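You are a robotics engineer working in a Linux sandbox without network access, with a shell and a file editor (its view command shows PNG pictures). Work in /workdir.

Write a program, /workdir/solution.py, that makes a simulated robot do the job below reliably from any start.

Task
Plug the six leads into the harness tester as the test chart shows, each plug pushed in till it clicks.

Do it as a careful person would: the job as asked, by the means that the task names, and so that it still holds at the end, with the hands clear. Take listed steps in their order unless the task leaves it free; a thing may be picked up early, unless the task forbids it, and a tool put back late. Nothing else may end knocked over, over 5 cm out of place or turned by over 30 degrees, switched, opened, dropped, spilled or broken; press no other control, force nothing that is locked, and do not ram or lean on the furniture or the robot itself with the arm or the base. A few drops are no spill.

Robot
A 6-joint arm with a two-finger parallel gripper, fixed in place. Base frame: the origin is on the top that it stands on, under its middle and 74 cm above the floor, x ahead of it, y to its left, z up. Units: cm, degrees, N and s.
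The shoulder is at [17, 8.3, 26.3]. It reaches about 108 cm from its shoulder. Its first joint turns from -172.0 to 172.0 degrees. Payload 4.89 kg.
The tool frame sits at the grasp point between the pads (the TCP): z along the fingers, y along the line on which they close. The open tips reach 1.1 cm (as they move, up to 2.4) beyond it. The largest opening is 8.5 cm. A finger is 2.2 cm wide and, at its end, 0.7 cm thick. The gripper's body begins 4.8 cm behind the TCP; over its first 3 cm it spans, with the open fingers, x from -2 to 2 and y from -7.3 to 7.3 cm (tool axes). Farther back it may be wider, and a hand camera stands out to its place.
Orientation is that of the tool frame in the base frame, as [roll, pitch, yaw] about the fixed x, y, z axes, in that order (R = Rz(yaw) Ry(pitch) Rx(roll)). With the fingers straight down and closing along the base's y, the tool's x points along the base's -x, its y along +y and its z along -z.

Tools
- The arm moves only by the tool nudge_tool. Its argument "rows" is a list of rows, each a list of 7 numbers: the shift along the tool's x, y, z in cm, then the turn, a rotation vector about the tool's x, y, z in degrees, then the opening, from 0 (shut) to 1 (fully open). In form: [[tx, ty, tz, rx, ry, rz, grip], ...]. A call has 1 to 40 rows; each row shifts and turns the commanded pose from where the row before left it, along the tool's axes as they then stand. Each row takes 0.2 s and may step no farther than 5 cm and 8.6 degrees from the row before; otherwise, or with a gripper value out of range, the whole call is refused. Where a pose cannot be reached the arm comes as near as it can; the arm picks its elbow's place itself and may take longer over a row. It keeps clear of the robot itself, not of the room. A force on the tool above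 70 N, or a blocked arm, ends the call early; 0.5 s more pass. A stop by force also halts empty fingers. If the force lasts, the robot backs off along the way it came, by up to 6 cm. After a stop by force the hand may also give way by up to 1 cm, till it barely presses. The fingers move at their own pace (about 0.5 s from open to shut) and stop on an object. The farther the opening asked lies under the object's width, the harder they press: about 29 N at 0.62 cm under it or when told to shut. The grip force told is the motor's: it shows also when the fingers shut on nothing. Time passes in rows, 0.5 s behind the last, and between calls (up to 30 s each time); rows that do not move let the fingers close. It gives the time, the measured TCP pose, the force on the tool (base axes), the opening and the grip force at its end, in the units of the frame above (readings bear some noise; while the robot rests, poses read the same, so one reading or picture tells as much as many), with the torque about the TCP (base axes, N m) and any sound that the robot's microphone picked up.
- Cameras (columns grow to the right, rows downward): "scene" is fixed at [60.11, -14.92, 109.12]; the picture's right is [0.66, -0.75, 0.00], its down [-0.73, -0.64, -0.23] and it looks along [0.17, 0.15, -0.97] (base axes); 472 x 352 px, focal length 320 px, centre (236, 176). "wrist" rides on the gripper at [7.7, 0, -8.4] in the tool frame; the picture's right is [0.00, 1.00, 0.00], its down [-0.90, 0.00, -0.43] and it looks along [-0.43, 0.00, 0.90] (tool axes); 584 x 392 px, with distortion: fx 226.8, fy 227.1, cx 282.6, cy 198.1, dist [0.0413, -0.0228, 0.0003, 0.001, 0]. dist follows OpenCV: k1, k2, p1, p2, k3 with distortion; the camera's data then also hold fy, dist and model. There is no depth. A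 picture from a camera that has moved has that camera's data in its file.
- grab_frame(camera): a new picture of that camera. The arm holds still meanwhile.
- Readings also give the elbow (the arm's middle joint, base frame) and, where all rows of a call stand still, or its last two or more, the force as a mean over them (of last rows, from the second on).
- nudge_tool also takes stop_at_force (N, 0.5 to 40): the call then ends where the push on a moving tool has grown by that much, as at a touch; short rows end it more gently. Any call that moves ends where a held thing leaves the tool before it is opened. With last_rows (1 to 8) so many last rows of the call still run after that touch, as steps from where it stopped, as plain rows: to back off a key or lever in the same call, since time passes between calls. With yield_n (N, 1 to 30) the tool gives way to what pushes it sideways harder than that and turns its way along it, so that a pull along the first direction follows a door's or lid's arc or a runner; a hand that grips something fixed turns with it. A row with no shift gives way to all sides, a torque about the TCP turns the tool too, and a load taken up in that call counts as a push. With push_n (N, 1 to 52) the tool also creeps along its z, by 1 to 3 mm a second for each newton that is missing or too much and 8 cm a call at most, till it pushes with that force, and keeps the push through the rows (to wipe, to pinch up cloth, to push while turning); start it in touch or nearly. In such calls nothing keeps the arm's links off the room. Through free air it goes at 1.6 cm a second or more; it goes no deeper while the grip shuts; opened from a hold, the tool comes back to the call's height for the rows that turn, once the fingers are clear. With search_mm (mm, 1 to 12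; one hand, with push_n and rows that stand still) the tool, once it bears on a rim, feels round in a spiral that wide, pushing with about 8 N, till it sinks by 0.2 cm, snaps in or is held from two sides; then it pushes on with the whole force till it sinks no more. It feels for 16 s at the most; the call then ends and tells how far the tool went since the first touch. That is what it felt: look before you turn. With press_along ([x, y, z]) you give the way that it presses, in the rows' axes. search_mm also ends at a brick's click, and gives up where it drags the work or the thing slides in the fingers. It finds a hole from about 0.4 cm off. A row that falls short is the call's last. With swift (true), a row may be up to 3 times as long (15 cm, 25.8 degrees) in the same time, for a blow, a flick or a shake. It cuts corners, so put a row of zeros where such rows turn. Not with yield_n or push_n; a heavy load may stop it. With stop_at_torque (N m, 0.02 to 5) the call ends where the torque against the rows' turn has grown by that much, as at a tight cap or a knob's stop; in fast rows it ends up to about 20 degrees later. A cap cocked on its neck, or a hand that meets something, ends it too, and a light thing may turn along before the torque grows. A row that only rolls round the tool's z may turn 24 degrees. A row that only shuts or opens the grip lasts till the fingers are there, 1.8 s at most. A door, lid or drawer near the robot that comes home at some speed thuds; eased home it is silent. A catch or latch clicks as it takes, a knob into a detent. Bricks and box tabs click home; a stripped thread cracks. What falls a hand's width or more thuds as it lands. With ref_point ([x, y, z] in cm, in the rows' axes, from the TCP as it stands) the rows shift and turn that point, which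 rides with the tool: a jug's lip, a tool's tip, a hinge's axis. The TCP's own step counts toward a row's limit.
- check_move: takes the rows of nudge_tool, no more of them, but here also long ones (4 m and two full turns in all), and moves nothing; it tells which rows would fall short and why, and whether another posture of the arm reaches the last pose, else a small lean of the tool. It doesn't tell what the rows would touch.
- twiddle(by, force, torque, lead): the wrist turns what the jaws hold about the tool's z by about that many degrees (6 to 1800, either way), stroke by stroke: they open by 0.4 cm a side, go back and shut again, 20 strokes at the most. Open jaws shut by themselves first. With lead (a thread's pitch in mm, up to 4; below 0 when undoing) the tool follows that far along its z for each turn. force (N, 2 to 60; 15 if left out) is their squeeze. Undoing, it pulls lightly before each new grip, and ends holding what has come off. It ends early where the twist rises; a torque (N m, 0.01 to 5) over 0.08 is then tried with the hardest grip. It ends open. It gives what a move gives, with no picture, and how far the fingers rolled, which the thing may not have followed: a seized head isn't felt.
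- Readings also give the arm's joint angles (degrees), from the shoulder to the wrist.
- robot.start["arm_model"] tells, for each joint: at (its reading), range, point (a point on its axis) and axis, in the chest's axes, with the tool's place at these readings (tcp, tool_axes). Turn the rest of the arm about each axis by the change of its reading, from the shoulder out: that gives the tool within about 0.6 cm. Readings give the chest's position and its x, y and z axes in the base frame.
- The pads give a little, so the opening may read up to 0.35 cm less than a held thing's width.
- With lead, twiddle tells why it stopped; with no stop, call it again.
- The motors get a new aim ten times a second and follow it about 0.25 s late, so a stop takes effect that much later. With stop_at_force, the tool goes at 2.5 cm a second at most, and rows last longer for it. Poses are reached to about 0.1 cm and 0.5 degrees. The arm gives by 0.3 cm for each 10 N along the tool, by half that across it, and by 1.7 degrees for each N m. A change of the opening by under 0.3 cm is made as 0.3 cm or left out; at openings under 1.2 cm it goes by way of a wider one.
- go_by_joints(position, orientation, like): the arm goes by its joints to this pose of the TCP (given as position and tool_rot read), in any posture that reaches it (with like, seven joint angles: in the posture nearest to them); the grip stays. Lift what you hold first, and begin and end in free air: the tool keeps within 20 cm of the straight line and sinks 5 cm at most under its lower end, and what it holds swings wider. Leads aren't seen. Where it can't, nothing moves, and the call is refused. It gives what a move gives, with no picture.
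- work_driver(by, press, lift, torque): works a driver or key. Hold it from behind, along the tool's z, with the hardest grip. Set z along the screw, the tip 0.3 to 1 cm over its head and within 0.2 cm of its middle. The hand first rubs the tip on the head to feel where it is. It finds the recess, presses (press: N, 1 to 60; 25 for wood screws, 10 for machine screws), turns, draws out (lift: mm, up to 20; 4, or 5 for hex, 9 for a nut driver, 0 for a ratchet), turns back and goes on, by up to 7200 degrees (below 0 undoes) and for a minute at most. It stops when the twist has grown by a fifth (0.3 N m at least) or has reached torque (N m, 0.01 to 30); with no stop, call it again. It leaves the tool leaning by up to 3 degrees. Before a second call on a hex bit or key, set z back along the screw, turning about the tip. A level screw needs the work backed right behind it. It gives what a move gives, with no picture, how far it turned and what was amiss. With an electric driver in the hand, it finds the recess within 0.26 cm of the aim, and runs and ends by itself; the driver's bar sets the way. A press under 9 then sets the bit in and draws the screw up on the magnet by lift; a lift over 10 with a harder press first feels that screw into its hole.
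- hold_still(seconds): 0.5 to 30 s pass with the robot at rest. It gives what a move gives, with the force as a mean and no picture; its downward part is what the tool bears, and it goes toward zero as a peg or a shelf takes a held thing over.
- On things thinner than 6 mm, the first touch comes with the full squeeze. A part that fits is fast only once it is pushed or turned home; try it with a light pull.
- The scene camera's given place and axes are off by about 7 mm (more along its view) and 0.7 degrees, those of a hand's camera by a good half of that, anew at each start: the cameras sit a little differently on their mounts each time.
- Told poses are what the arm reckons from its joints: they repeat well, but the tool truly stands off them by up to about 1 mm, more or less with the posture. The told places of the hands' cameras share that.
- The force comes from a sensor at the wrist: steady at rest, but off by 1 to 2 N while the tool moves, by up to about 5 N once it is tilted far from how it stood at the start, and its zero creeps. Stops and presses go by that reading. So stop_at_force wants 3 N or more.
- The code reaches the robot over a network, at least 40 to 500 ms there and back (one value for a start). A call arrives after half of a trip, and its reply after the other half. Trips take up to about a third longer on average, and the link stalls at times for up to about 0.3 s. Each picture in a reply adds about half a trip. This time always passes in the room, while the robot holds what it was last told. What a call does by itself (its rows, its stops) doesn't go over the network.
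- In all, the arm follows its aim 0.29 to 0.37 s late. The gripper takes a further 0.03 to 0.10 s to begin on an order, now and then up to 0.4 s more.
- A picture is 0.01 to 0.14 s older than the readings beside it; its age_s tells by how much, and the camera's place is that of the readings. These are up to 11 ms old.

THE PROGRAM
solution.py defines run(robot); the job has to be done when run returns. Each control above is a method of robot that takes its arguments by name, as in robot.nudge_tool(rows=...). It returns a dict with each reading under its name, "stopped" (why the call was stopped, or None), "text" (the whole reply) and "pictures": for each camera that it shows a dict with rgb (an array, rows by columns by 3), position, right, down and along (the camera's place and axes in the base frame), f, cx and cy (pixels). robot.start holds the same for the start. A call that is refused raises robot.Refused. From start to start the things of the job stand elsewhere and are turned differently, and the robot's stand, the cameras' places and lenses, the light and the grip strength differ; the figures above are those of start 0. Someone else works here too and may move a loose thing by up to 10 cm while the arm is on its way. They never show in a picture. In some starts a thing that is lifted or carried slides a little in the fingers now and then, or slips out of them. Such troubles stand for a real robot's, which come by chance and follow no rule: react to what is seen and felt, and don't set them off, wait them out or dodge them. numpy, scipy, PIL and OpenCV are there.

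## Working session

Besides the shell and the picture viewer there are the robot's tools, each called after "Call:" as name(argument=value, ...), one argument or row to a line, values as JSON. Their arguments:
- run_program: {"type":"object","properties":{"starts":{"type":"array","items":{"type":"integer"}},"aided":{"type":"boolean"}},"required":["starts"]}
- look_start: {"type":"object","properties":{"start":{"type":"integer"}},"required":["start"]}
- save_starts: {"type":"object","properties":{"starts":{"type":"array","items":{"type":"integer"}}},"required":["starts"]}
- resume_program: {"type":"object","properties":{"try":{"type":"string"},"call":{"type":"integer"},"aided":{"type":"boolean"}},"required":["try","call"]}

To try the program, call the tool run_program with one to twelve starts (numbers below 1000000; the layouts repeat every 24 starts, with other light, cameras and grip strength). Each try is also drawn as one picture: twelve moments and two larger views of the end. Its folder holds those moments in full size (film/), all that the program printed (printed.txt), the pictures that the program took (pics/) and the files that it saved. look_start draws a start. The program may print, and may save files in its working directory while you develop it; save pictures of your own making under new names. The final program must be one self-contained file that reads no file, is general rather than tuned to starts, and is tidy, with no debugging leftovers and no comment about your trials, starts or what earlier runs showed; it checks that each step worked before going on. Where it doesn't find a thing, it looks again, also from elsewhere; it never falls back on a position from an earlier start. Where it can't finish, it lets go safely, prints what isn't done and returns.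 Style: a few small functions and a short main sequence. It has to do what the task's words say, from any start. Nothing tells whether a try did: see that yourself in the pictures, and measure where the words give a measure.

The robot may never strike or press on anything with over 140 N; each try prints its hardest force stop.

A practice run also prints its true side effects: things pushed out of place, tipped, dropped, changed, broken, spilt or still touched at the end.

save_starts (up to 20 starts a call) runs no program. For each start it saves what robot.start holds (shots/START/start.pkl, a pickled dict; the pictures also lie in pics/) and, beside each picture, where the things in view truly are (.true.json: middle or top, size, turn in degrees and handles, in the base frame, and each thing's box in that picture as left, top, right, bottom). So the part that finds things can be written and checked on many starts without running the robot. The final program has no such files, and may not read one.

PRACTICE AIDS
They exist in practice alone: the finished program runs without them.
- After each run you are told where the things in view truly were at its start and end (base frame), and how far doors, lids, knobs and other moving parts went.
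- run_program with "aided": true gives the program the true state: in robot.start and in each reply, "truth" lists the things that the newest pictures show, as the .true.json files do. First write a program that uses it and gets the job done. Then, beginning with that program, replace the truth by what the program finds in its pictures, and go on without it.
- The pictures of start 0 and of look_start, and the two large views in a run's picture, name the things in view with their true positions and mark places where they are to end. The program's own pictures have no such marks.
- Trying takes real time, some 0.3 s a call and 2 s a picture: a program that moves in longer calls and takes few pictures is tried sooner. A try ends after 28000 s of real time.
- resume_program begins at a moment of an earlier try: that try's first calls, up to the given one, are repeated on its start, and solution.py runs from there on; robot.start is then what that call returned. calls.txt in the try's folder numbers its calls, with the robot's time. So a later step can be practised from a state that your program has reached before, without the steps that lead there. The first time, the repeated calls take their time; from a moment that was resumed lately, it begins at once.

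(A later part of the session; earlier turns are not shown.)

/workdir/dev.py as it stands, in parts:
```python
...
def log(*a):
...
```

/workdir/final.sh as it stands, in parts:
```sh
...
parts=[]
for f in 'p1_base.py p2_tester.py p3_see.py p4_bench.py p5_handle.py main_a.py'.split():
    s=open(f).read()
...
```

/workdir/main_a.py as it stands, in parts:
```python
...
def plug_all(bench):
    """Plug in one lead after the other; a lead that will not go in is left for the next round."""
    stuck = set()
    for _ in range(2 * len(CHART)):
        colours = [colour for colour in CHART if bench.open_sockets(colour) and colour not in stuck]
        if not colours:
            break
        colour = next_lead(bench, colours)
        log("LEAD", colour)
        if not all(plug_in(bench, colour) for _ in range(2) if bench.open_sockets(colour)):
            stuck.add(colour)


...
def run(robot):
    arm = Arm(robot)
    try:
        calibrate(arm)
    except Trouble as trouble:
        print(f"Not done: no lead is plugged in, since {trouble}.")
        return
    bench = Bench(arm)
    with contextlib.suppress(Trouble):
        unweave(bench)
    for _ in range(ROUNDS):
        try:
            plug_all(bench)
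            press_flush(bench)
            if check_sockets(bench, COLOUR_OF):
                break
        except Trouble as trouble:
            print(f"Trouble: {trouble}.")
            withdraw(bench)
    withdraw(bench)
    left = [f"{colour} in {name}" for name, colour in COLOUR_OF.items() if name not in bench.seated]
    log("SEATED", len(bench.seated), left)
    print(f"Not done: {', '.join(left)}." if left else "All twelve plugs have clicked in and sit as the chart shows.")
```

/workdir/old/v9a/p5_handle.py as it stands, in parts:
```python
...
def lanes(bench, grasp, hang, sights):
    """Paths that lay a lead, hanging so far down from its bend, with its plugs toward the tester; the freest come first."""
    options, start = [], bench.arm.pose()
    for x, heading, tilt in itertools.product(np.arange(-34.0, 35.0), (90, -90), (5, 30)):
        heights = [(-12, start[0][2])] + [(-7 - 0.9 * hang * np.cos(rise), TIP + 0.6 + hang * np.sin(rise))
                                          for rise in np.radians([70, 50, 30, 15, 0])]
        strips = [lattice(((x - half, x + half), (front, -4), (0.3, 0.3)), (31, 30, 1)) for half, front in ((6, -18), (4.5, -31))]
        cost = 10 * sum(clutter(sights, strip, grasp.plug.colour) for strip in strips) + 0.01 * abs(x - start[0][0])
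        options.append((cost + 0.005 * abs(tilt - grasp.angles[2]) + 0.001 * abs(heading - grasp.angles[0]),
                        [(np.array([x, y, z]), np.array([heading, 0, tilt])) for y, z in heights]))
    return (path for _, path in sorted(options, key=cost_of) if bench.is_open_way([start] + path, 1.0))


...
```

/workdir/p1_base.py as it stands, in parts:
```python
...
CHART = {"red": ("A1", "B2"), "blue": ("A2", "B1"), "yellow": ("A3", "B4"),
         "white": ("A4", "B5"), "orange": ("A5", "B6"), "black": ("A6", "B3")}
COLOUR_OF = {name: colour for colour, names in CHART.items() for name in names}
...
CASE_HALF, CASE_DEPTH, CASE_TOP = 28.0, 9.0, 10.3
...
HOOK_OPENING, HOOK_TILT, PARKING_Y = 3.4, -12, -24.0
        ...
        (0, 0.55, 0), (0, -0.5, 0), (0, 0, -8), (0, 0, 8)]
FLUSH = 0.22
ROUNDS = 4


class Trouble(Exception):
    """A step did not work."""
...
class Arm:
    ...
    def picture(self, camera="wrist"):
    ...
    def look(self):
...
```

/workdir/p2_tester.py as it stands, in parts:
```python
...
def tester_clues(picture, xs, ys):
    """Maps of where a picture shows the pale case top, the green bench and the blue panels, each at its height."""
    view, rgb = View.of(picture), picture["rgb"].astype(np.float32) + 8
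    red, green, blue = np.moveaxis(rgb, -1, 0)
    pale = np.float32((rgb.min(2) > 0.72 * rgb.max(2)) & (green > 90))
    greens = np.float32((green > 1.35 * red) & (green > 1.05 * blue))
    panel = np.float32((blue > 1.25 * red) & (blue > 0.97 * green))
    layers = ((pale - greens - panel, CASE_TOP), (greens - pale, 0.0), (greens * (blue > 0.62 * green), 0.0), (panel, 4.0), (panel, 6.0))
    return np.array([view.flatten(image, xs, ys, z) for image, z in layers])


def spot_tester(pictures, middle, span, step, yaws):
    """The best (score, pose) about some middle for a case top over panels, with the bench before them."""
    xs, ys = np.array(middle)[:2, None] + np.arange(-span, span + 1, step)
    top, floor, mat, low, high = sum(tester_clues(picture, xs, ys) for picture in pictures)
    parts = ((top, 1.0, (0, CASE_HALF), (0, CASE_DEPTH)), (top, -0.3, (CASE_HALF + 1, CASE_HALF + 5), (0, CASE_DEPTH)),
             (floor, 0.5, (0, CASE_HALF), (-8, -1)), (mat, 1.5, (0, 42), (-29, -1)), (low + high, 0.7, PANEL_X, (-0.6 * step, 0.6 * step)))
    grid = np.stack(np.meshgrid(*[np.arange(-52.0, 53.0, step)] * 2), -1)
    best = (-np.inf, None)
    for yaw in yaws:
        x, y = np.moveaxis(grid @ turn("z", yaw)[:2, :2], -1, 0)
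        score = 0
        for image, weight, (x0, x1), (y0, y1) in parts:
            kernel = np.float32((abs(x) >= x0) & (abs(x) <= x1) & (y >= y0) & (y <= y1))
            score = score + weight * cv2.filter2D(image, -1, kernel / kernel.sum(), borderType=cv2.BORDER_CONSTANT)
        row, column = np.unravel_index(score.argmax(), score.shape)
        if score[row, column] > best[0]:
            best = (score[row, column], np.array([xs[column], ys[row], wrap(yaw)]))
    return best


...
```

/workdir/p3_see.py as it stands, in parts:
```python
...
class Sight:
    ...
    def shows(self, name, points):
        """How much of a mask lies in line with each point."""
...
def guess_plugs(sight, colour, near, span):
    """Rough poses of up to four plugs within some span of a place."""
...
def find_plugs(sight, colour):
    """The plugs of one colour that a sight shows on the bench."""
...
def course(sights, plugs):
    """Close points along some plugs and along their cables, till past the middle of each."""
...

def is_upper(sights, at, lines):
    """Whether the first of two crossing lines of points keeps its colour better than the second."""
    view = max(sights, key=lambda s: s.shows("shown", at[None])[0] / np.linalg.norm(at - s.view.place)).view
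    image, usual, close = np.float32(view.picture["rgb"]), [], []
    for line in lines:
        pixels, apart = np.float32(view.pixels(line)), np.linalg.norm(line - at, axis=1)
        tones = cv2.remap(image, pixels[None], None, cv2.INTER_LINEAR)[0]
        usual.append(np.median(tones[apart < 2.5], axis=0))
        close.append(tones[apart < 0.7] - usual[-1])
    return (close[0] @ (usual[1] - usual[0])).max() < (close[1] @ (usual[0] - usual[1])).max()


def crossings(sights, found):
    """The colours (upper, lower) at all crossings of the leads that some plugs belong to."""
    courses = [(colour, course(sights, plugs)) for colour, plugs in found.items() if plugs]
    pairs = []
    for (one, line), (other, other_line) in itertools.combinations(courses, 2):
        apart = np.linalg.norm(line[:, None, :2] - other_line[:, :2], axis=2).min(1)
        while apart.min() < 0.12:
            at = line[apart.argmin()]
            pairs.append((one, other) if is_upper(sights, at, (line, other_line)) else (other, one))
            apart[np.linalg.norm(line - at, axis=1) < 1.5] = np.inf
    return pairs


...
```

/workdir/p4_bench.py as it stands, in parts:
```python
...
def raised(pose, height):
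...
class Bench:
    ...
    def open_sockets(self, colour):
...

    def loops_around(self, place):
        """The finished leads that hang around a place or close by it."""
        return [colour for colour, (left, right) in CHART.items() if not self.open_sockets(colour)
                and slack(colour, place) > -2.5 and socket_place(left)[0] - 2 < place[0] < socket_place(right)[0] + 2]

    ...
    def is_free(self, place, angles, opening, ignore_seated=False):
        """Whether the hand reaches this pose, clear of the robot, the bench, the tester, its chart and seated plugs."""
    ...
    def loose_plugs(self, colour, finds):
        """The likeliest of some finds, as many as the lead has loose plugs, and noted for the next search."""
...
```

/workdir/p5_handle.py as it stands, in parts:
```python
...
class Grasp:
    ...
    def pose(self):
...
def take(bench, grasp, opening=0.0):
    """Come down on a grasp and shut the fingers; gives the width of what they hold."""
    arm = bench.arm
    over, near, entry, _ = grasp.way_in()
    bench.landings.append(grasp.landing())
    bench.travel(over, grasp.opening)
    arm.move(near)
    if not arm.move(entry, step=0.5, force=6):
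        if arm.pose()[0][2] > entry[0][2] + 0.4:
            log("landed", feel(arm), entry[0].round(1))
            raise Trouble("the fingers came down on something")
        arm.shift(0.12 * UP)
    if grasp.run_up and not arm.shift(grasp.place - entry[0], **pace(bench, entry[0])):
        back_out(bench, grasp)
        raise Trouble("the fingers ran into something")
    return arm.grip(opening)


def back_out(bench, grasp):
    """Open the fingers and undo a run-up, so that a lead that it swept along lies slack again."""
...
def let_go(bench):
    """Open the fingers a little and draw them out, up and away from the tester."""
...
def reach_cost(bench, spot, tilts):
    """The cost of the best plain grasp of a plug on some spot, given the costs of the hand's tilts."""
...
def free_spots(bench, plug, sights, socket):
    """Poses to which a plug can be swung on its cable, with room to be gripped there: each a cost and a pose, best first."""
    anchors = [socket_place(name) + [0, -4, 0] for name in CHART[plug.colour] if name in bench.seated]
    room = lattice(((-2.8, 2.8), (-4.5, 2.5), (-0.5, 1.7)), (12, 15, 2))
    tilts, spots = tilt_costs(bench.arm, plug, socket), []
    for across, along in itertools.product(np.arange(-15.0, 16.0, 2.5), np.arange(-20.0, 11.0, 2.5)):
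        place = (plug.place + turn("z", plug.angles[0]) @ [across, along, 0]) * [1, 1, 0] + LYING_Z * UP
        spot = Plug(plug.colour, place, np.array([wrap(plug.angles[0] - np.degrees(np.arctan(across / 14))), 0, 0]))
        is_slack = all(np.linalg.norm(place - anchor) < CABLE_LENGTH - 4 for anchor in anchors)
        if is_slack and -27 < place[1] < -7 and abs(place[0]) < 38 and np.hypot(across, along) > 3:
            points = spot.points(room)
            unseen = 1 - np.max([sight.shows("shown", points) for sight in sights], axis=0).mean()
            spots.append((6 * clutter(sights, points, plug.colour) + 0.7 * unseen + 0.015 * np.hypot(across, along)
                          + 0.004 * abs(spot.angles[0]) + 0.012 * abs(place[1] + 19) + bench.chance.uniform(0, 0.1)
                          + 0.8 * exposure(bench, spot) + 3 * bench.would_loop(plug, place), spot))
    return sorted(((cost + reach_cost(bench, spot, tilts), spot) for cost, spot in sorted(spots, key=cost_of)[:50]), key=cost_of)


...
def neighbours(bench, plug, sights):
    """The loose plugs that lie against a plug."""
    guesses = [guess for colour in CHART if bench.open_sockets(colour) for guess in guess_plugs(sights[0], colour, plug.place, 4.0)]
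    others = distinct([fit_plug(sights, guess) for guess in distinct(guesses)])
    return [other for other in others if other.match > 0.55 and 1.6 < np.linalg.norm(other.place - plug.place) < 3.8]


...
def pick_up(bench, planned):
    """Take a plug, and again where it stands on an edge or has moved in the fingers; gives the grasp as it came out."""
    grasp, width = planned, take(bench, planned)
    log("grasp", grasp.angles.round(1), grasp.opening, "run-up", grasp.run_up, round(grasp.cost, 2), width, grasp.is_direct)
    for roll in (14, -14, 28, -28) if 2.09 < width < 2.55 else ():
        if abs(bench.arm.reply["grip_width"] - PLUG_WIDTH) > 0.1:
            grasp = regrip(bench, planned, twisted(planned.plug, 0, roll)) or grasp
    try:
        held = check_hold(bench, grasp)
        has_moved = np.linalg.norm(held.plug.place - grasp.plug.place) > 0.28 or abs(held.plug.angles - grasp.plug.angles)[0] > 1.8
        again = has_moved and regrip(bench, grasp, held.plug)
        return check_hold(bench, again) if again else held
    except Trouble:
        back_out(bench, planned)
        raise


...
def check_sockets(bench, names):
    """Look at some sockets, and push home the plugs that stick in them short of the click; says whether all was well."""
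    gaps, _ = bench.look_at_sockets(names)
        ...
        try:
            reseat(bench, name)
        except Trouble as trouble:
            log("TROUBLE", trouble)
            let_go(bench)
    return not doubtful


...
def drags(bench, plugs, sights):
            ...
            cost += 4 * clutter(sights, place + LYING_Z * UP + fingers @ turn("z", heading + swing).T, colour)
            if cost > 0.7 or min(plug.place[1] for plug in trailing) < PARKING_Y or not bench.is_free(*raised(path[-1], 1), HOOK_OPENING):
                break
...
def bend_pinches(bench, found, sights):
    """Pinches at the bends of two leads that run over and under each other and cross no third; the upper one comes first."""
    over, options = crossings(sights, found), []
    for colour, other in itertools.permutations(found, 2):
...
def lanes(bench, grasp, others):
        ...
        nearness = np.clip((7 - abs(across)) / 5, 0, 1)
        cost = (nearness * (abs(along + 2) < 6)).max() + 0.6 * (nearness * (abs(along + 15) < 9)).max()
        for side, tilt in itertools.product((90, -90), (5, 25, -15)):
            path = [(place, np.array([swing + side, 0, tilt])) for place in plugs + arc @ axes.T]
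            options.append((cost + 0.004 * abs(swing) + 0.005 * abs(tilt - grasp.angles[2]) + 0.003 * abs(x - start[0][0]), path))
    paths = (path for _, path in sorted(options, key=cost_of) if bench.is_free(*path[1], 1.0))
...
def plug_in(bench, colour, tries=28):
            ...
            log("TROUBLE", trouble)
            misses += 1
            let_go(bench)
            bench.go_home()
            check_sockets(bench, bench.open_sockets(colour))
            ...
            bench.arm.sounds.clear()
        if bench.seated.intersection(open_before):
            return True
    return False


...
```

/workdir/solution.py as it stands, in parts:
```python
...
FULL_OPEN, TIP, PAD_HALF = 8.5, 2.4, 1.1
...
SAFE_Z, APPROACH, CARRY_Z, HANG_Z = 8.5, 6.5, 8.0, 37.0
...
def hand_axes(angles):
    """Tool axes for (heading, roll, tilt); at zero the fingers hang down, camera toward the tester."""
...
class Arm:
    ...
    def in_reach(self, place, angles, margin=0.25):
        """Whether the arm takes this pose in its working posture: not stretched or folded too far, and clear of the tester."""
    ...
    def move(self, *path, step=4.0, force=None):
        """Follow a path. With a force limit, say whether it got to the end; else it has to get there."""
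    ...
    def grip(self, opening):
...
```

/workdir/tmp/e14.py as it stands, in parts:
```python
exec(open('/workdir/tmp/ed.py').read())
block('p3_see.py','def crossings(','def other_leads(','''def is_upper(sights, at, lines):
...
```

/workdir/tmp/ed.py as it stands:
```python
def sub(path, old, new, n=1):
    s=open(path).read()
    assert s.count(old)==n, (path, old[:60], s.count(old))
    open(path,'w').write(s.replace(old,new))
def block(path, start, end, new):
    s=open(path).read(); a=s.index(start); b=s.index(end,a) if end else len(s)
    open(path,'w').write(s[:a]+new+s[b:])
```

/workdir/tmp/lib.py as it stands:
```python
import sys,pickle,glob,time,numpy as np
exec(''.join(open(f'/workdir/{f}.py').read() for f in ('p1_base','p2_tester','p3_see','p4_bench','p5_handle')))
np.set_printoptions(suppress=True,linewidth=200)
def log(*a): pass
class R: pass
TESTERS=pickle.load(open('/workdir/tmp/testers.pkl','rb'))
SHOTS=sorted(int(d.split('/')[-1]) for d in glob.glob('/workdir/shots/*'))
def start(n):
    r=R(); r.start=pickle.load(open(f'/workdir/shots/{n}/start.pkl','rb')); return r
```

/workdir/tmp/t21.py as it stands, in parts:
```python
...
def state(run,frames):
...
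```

```bash
cd /workdir && cat > tmp/t31.py <<'E'
exec(open('/workdir/tmp/t21.py').read())
import glob,collections,re,os
from multiprocessing import Pool
runs=collections.defaultdict(list)
for f in sorted(glob.glob('/workdir/runs/0[45]*/log.txt'))[::-1]:
    run=f.split('/')[3]; k=int(run.split('start')[1])%24
    L=[l for l in open(f) if 'OVER' in l or 'ORDER' in l]
    if L and len(runs[k])<5:
        n=int(L[0].split()[1][1:])
        if n<16 and os.path.exists(f'/workdir/runs/{run}/f{n:03d}.pkl'): runs[k].append((run,n))
def margin(sights, at, lines):
    view = max(sights, key=lambda s: s.shows("shown", at[None])[0] / np.linalg.norm(at - s.view.place)).view
    image, usual, close = np.float32(view.picture["rgb"]), [], []
    for line in lines:
        pixels, apart = np.float32(view.pixels(line)), np.linalg.norm(line - at, axis=1)
        tones = cv2.remap(image, pixels[None], None, cv2.INTER_LINEAR)[0]
        usual.append(np.median(tones[apart < 2.5], axis=0))
        close.append(tones[apart < 0.7] - usual[-1])
    d=usual[1]-usual[0]; n=d@d+1e-6
    return (close[0]@d).max()/n,(close[1]@-d).max()/n, np.sqrt(n)
def job(a):
    run,n=a
    try: arm,bench,sights=state(run,[str(i) for i in range(n-4,n+1)])
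    except Exception as e: return None
    found={c:bench.loose_plugs(c,sum((find_plugs(s,c) for s in sights),[]))[0] for c in CHART}
    courses = [(colour, course(sights, plugs)) for colour, plugs in found.items() if plugs]
    out=[]
    for (one, line), (other, other_line) in itertools.combinations(courses, 2):
        D=np.linalg.norm(line[:, None, :2] - other_line[:, :2], axis=2); apart=D.min(1)
        while apart.min() < 0.12:
            i=apart.argmin(); at = line[i]; j=D[i].argmin()
            def tang(l,i):
                i=i//10*10; t=l[i+9]-l[i]; return t[:2]/np.linalg.norm(t[:2])
            ang=np.degrees(np.arccos(min(abs(tang(line,i)@tang(other_line,j)),1)))
            a,b,n=margin(sights,at,(line,other_line))
            u,l=(one,other) if a<b else (other,one)
            out.append(f"{u[:3]}>{l[:3]}({at[0]:.0f},{at[1]:.0f} a{ang:.0f} {min(a,b):.2f}/{max(a,b):.2f} n{n:.0f})")
            apart[np.linalg.norm(line - at, axis=1) < 1.5] = np.inf
    return run[:3]+run[9:]+' '+' '.join(out)
import sys
with Pool(2) as p:
    for k in map(int,sys.argv[1:]):
        print('L',k)
        for r in p.map(job,runs[k]): print('  ',r,flush=True)
E
time python tmp/t31.py 21 15 11 2
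```

```text
L 21
   059597 yel>bla(29,-22 a37 0.30/2.73 n93) yel>bla(34,-23 a7 0.19/1.23 n33) yel>bla(34,-24 a6 -0.42/3.19 n22) yel>bla(31,-14 a41 0.16/1.11 n231) bla>yel(32,-25 a18 0.16/1.54 n35)
   050381 yel>bla(29,-22 a32 0.86/2.66 n91) yel>bla(31,-14 a37 0.36/1.24 n187)
   045333 yel>bla(31,-15 a36 0.02/1.16 n225) yel>bla(29,-22 a41 0.95/2.83 n96)
L 15
   057639 bla>yel(26,-22 a65 0.65/0.95 n138) yel>bla(27,-15 a46 0.13/1.27 n179)
   057615 yel>bla(27,-15 a45 0.03/1.31 n213) bla>yel(26,-22 a62 0.24/1.08 n214)
   057591 bla>yel(26,-22 a61 0.69/1.02 n156) yel>bla(27,-15 a43 0.22/1.30 n189)
   057567 yel>bla(27,-15 a44 0.21/1.29 n203) bla>yel(26,-22 a62 0.63/1.05 n161)
   056543 yel>bla(27,-15 a42 0.39/1.54 n171) bla>yel(26,-22 a70 0.13/1.14 n198)
L 11
   057587 yel>bla(26,-28 a58 0.23/1.20 n200) bla>yel(23,-21 a58 0.76/1.19 n170) yel>bla(19,-27 a49 0.31/1.43 n168)
   057563 yel>bla(19,-27 a41 0.35/1.21 n225) bla>yel(23,-20 a58 0.91/1.20 n207) yel>bla(26,-28 a59 0.05/1.02 n285)
   056539 yel>bla(19,-27 a47 0.24/1.36 n190) yel>bla(26,-28 a59 0.05/1.07 n240) bla>yel(23,-21 a58 0.72/1.18 n179)
   056515 yel>bla(19,-28 a46 0.13/1.42 n177) yel>bla(26,-28 a58 0.07/1.10 n230) bla>yel(23,-21 a57 0.73/1.13 n190)
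   056491 yel>bla(19,-27 a48 0.28/1.50 n163) bla>yel(23,-21 a62 0.83/1.18 n171) yel>bla(26,-28 a58 0.15/1.17 n219)
L 2
   059602 bla>yel(19,-25 a80 0.08/1.01 n241) whi>ora(-13,-30 a77 0.12/0.94 n193) whi>ora(-11,-19 a66 0.16/1.05 n154) ora>whi(-8,-25 a66 0.09/1.03 n173) whi>ora(-15,-24 a69 0.35/1.20 n117)
   059578 bla>yel(19,-25 a79 0.14/0.98 n249) whi>ora(-11,-19 a66 0.25/1.19 n135) whi>ora(-15,-24 a72 0.19/1.31 n139) ora>whi(-8,-25 a61 0.05/0.98 n167) whi>ora(-13,-30 a76 0.27/1.18 n150)
   057554 bla>yel(19,-25 a84 0.13/0.99 n214) whi>ora(-15,-24 a72 0.20/1.14 n167) ora>whi(-8,-25 a65 0.03/0.99 n188) whi>ora(-11,-19 a66 0.06/1.13 n171) whi>ora(-13,-30 a75 0.09/1.08 n199)
   056482 bla>yel(19,-25 a88 0.34/0.91 n214) ora>whi(-8,-25 a61 0.07/0.95 n195) whi>ora(-15,-24 a68 0.07/1.14 n168) whi>ora(-11,-19 a66 0.08/1.11 n166) whi>ora(-13,-30 a81 0.33/1.27 n155)
   054410 bla>yel(19,-25 a90 0.06/0.98 n221) whi>ora(-11,-19 a66 0.09/1.16 n139) whi>ora(-13,-30 a76 0.25/1.28 n144) whi>ora(-15,-24 a68 0.25/1.12 n143) ora>whi(-8,-25 a65 0.04/0.96 n165)
real	1m30.795s
user	2m33.155s
sys	0m0.898s
```

```bash
cd /workdir && sed -i 's/len(runs\[k\])<5/len(runs[k])<2/' tmp/t31.py && time python tmp/t31.py 0 1 3 4 5 6 7 8 9 10 12 13 14 16 17 18 19 20 22 23 2>&1 | sed 's/ [-0-9.]*\/[-0-9.]* n/ n/g' | cut -c1-260
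```

```text
L 0
   057552 bla>red(14,-13 a26 n126) bla>red(12,-21 a49 n98)
   056480 bla>red(14,-13 a32 n76) red>bla(13,-23 a33 n75) red>bla(16,-23 a9 n69)
L 1
   059577 
   051385 
L 3
   050363 
L 4
   057556 red>bla(5,-19 a5 n8) bla>red(4,-17 a6 n35) bla>red(8,-23 a73 n115) bla>red(12,-19 a54 n128) red>bla(6,-11 a71 n131)
   056484 red>bla(9,-15 a7 n42) red>bla(12,-19 a65 n126) red>bla(6,-11 a57 n92) bla>red(8,-23 a75 n134)
L 5
   050365 
L 6
   050366 
L 7
   056487 yel>bla(26,-25 a63 n210) bla>yel(22,-20 a74 n174) yel>bla(29,-20 a76 n229) yel>bla(26,-15 a71 n209)
   054415 bla>yel(22,-20 a69 n208) yel>bla(25,-25 a64 n262) yel>bla(29,-20 a77 n249) yel>bla(26,-15 a74 n242)
L 8
   057560 red>bla(8,-25 a35 n87) bla>red(13,-18 a34 n123) whi>ora(-13,-19 a46 n123) whi>ora(-11,-24 a57 n96)
   056488 bla>red(13,-18 a34 n105) red>bla(8,-25 a31 n76) whi>ora(-11,-24 a61 n70) whi>ora(-13,-19 a46 n138)
L 9
   059657 ora>red(4,-21 a19 n79) bla>red(10,-24 a12 n120) red>bla(12,-32 a71 n59) red>bla(11,-30 a2 n28)
   058633 ora>red(4,-20 a16 n59) red>bla(11,-30 a10 n26) bla>red(10,-24 a8 n102)
L 10
   056490 ora>red(-5,-15 a37 n113) red>ora(-3,-22 a75 n107) ora>red(1,-18 a55 n112) ora>red(-4,-13 a72 n157)
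   055418 ora>red(1,-18 a58 n85) ora>red(-4,-13 a68 n126) red>ora(-3,-22 a73 n82) ora>red(-5,-16 a37 n95)
L 12
   057564 red>ora(1,-18 a7 n23) red>ora(3,-26 a83 n129) red>bla(7,-21 a22 n131)
   05312 red>ora(3,-26 a83 n138) red>ora(1,-18 a8 n41) red>bla(7,-21 a28 n167)
L 13
   059589 red>ora(4,-25 a29 n59) bla>red(10,-24 a84 n116) bla>ora(9,-24 a85 n186) bla>ora(5,-13 a19 n179)
   05313 red>ora(4,-25 a28 n62) bla>red(10,-24 a82 n109) bla>ora(9,-24 a82 n163) bla>ora(5,-13 a21 n160)
L 14
   059590 
   050374 
L 16
   048376 
   045328 
L 17
   059761 yel>bla(24,-29 a37 n125)
   059737 yel>bla(24,-29 a37 n169)
L 18
   050378 red>bla(13,-26 a58 n165) red>bla(8,-22 a18 n27)
L 19
   059595 blu>whi(-30,-23 a58 n187)
   050379 blu>whi(-30,-23 a54 n235)
L 20
   050380 
L 22
   059646 yel>bla(26,-28 a35 n124)
   058622 yel>bla(26,-28 a39 n115)
L 23
   051407 
   048383 
real	2m27.504s
user	4m8.409s
sys	0m1.776s
```

```bash
cd /workdir && for d in runs/059_* runs/057_*; do tail -1 $d/log.txt | cut -c1-50; done; ./final.sh tmp/final.py
```

```text
[c496 f152 t1124 w1202] SEATED 12 []
[c556 f163 t1224 w1232] SEATED 12 []
[c575 f181 t1316 w1301] SEATED 12 []
[c394 f126 t839 w923] SEATED 12 []
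[c429 f138 t884 w966] SEATED 12 []
[c1663 f593 t2800 w2204] CAPPED ['A2', 'A4', 'A5',
[c507 f154 t1202 w1148] SEATED 12 []
[c431 f136 t891 w1022] SEATED 12 []
[c573 f184 t1195 w1252] SEATED 12 []
[c512 f157 t1252 w1201] SEATED 12 []
[c557 f168 t1147 w1194] SEATED 12 []
[c1532 f607 t2798 w2119] CAPPED ['A2', 'A3', 'A4',
[c461 f141 t1080 w1056] SEATED 12 []
[c1309 f441 t2799 w2169] CAPPED ['A2', 'A4', 'A5',
[c496 f150 t1222 w1083] SEATED 12 []
[c552 f163 t1219 w1206] SEATED 12 []
[c558 f158 t1221 w1202] SEATED 12 []
[c486 f151 t1007 w1016] SEATED 12 []
[c522 f157 t1138 w1130] SEATED 12 []
[c1142 f380 t2154 w1933] SEATED 12 []
[c525 f153 t1174 w1174] SEATED 12 []
[c522 f157 t1160 w1170] SEATED 12 []
[c544 f163 t1188 w1176] SEATED 12 []
[c533 f160 t1180 w1194] SEATED 12 []
tmp/final.py: 271: 137
tmp/final.py: 280: 139
tmp/final.py: 1107: 129
tmp/final.py: 1205: 132
tmp/final.py: 1383: 131
tmp/final.py: 1531: 138
tmp/final.py: 1577: 130
 1758 11689 91608 tmp/final.py
python3.13: No module named pyflakes
```

```bash
cd /workdir && mkdir -p old/v10 && cp p*.py main_a.py old/v10/ && python - <<'E'
exec(open('/workdir/tmp/ed.py').read())
sub('p3_see.py','''def is_upper(sights, at, lines):
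    """Whether the first of two crossing lines of points keeps its colour better than the second."""''','''def compare_at(sights, at, lines):
    """Whether the first of two crossing lines of points keeps its colour better than the second, and how unlike they look."""''')
sub('p3_see.py','''    return (close[0] @ (usual[1] - usual[0])).max() < (close[1] @ (usual[0] - usual[1])).max()
''','''    difference = usual[1] - usual[0]
    return (close[0] @ difference).max() < (close[1] @ -difference).max(), np.linalg.norm(difference)
''')
sub('p3_see.py','''def crossings(sights, found):
    """The colours (upper, lower) at all crossings of the leads that some plugs belong to."""''','''def crossings(sights, found, least_contrast=0):
    """The colours (upper, lower) at the crossings of the leads that some plugs belong to."""''')
sub('p3_see.py','''            pairs.append((one, other) if is_upper(sights, at, (line, other_line)) else (other, one))
''','''            is_upper, contrast = compare_at(sights, at, (line, other_line))
            if contrast >= least_contrast:
                pairs.append((one, other) if is_upper else (other, one))
''')
sub('p5_handle.py','over, options = crossings(sights, found), []','over, options = crossings(sights, found, least_contrast=50), []')
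sub('p1_base.py','''FLUSH = 0.22
ROUNDS = 4
''','''FLUSH = 0.22

# How often, and for how many seconds in all, what is left undone is tried again.
ROUNDS, PATIENCE = 4, 4200.0
''')
sub('p4_bench.py','''    def loops_around(self, place):''','''    def is_late(self):
        return self.arm.reply["clock"] > PATIENCE

    def loops_around(self, place):''')
sub('main_a.py','''        if not colours:
''','''        if not colours or bench.is_late():
''')
sub('main_a.py','''            if check_sockets(bench, COLOUR_OF):''','''            if check_sockets(bench, COLOUR_OF) or bench.is_late():''')
sub('p5_handle.py','''        if bench.seated.intersection(open_before):
            return True
    return False
''','''        if bench.seated.intersection(open_before) or bench.is_late():
            break
    return bool(bench.seated.intersection(open_before))
''')
# long lines
sub('p2_tester.py','''    layers = ((pale - greens - panel, CASE_TOP), (greens - pale, 0.0), (greens * (blue > 0.62 * green), 0.0), (panel, 4.0), (panel, 6.0))''','''    layers = ((pale - greens - panel, CASE_TOP), (greens - pale, 0.0), (greens * (blue > 0.62 * green), 0.0),
              (panel, 4.0), (panel, 6.0))''')
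sub('p2_tester.py','''(mat, 1.5, (0, 42), (-29, -1)), (low + high,''','''(mat, 1.5, (0, 42), (-29, -1)),
             (low + high,''')
sub('p5_handle.py','''    guesses = [guess for colour in CHART if bench.open_sockets(colour) for guess in guess_plugs(sights[0], colour, plug.place, 4.0)]''','''    guesses = [guess for colour in CHART if bench.open_sockets(colour)
               for guess in guess_plugs(sights[0], colour, plug.place, 4.0)]''')
sub('p5_handle.py','''        has_moved = np.linalg.norm(held.plug.place - grasp.plug.place) > 0.28 or abs(held.plug.angles - grasp.plug.angles)[0] > 1.8
        again = has_moved and regrip''','''        slid, turned = np.linalg.norm(held.plug.place - grasp.plug.place), abs(held.plug.angles - grasp.plug.angles)[0]
        again = (slid > 0.28 or turned > 1.8) and regrip''')
sub('p5_handle.py','''            if cost > 0.7 or min(plug.place[1] for plug in trailing) < PARKING_Y or not bench.is_free(*raised(path[-1], 1), HOOK_OPENING):''','''            is_too_far = min(plug.place[1] for plug in trailing) < PARKING_Y
            if cost > 0.7 or is_too_far or not bench.is_free(*raised(path[-1], 1), HOOK_OPENING):''')
sub('p5_handle.py','''        cost = (nearness * (abs(along + 2) < 6)).max() + 0.6 * (nearness * (abs(along + 15) < 9)).max()
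''','''        cost = (nearness * (abs(along + 2) < 6)).max() + 0.6 * (nearness * (abs(along + 15) < 9)).max() + 0.004 * abs(swing)
''')
sub('p5_handle.py','''options.append((cost + 0.004 * abs(swing) + 0.005''','''options.append((cost + 0.005''')
sub('p5_handle.py','''    guesses = [guess for''','''    guesses = [guess for''')
E
./final.sh tmp/final.py; for n in $(awk 'length>128{print FNR}' tmp/final.py); do sed -n ${n}p tmp/final.py; done
```

```text
tmp/final.py: 1117: 129
 1770 11741 92159 tmp/final.py
    return sorted(((cost + reach_cost(bench, spot, tilts), spot) for cost, spot in sorted(spots, key=cost_of)[:50]), key=cost_of)
python3.13: No module named pyflakes
```

```bash
cd /workdir && python - <<'E'
exec(open('/workdir/tmp/ed.py').read())
sub('p5_handle.py','''    return sorted(((cost + reach_cost(bench, spot, tilts), spot) for cost, spot in sorted(spots, key=cost_of)[:50]), key=cost_of)''','''    best = sorted(spots, key=cost_of)[:50]
    return sorted(((cost + reach_cost(bench, spot, tilts), spot) for cost, spot in best), key=cost_of)''')
sub('p5_handle.py','''    arm = bench.arm
    if arm.opening <= 1:
        arm.grip(np.clip(arm.reply["grip_width"] + 0.9, 1.6, FULL_OPEN))
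    place, angles = arm.pose()
    if place[2] < SAFE_Z:
        along = hand_axes(angles)[:, 2]
        out = place + 2.5 * along / along[2], angles
        ways = [out, raised(out, max(SAFE_Z + 1 - out[0][2], 1))], [raised((place, angles), SAFE_Z + 1 - place[2])]
        arm.move(*ways[not arm.in_reach(*ways[0][-1])], step=1.0, force=15)
''','''    arm = bench.arm
    if arm.opening <= 1:
        arm.grip(np.clip(arm.reply["grip_width"] + 0.9, 1.6, FULL_OPEN))
    place, angles = arm.pose()
    if place[2] < SAFE_Z:
        along = hand_axes(angles)[:, 2]
        out = place + 2.5 * along / along[2], angles
        ways = [out, raised(out, max(SAFE_Z + 1 - out[0][2], 1))], [raised((place, angles), SAFE_Z + 1 - place[2])]
        arm.move(*ways[not arm.in_reach(*ways[0][-1])], step=1.0, force=15)


def recover(bench, trouble):
    """Say what went wrong, and let go."""
    print(f"A step failed at {bench.arm.reply['clock']:.0f} s: {trouble}.")
    log("TROUBLE", trouble)
    let_go(bench)
''')
import re
s=open('p5_handle.py').read()
s,n=re.subn(r'( {12})log\("TROUBLE", trouble\)\n {12}let_go\(bench\)\n',r'\1recover(bench, trouble)\n',s); print(n)
open('p5_handle.py','w').write(s)
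sub('p5_handle.py','''            log("TROUBLE", trouble)
            misses += 1
            let_go(bench)
''','''            misses += 1
            recover(bench, trouble)
''')
sub('main_a.py','''            print(f"Trouble: {trouble}.")''','''            print(f"A round ended early: {trouble}.")''')
sub('main_a.py','''        log("LEAD", colour)
''','''        print(f"Plugging in the {colour} lead.")
        log("LEAD", colour)
''')
E
./final.sh 2>&1 | grep -v pyflakes; cat > tmp/unused.py <<'E'
import ast,re,sys,collections
s=open('/workdir/solution.py').read(); t=ast.parse(s)
names=collections.Counter(re.findall(r'[A-Za-z_]\w*',s))
for n in ast.walk(t):
    if isinstance(n,(ast.FunctionDef,ast.ClassDef)) and names[n.name]<2 and n.name not in('run','__init__'): print('unused def',n.name)
    if isinstance(n,ast.FunctionDef):
        st={x.id for x in ast.walk(n) if isinstance(x,ast.Name) and isinstance(x.ctx,ast.Store)}|{a.arg for a in n.args.args}|{h.name for h in ast.walk(n) if isinstance(h,ast.ExceptHandler) and h.name}
        ld={x.id for x in ast.walk(n) if isinstance(x,ast.Name) and isinstance(x.ctx,ast.Load)}
        if st-ld-{'_','self','cls'}: print(n.name,st-ld-{'_'})
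for n in t.body:
    if isinstance(n,ast.Assign):
        for x in ast.walk(n.targets[0]):
            if isinstance(x,ast.Name) and names[x.id]<2: print('unused const',x.id)
import builtins
defined={n.name for n in ast.walk(t) if isinstance(n,(ast.FunctionDef,ast.ClassDef))}|{x.id for x in ast.walk(t) if isinstance(x,ast.Name) and isinstance(x.ctx,ast.Store)}|{a.arg for a in ast.walk(t) if isinstance(a,ast.arg)}|{(a.asname or a.name) for a in ast.walk(t) if isinstance(a,ast.alias)}|{h.name for h in ast.walk(t) if isinstance(h,ast.ExceptHandler)}
print('undefined',{x.id for x in ast.walk(t) if isinstance(x,ast.Name)}-defined-set(dir(builtins)))
E
python tmp/unused.py; grep -n "except" -A2 solution.py | grep -v "^--" | head -50; tail -50 solution.py
```

```text
3
 1778 11782 92488 solution.py
undefined set()
217:        except self.robot.Refused as refusal:
218-            raise Trouble(f"a call was refused: {refusal}") from refusal
219-        self.sounds += re.findall("snap|pop", " ".join(re.findall("heard:.*", reply["text"])))
817:        except Trouble:
818-            self.arm.shift(8 * UP, force=15)
819-            self.arm.reply = self.arm.call("go_by_joints", **self.hub)
1404:    except Trouble:
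1405-        back_out(bench, planned)
1406-        raise
1432:    except Trouble:
1433-        lay_down(bench, grasp, [grasp.plug])
1434-        raise
1491:        except Trouble as trouble:
1492-            recover(bench, trouble)
1493-    return not doubtful
1627:        except Trouble as trouble:
1628-            recover(bench, trouble)
1629-
1674:        except Trouble as trouble:
1675-            misses += 1
1676-            recover(bench, trouble)
1728:        except Trouble as trouble:
1729-            recover(bench, trouble)
1730-    return colour
1761:    except Trouble as trouble:
1762-        print(f"Not done: no lead is plugged in, since {trouble}.")
1763-        return
1773:        except Trouble as trouble:
1774-            print(f"A round ended early: {trouble}.")
1775-            withdraw(bench)
            recover(bench, trouble)
    return colour


# ---------------------------------------------------------------- the job

def plug_all(bench):
    """Plug in one lead after the other; a lead that will not go in is left for the next round."""
    stuck = set()
    for _ in range(2 * len(CHART)):
        colours = [colour for colour in CHART if bench.open_sockets(colour) and colour not in stuck]
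        if not colours or bench.is_late():
            break
        colour = next_lead(bench, colours)
        print(f"Plugging in the {colour} lead.")
        if not all(plug_in(bench, colour) for _ in range(2) if bench.open_sockets(colour)):
            stuck.add(colour)


def withdraw(bench):
    """Let go and bring the hand clear of the work."""
    with contextlib.suppress(Trouble):
        let_go(bench)
    with contextlib.suppress(Trouble):
        bench.go_home()
        bench.arm.shift(10 * UP)


def run(robot):
    arm = Arm(robot)
    try:
        calibrate(arm)
    except Trouble as trouble:
        print(f"Not done: no lead is plugged in, since {trouble}.")
        return
    bench = Bench(arm)
    with contextlib.suppress(Trouble):
        unweave(bench)
    for _ in range(ROUNDS):
        try:
            plug_all(bench)
            press_flush(bench)
            if check_sockets(bench, COLOUR_OF) or bench.is_late():
                break
        except Trouble as trouble:
            print(f"A round ended early: {trouble}.")
            withdraw(bench)
    withdraw(bench)
    left = [f"{colour} in {name}" for name, colour in COLOUR_OF.items() if name not in bench.seated]
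    print(f"Not done: {', '.join(left)}." if left else "All twelve plugs have clicked in and sit as the chart shows.")
```

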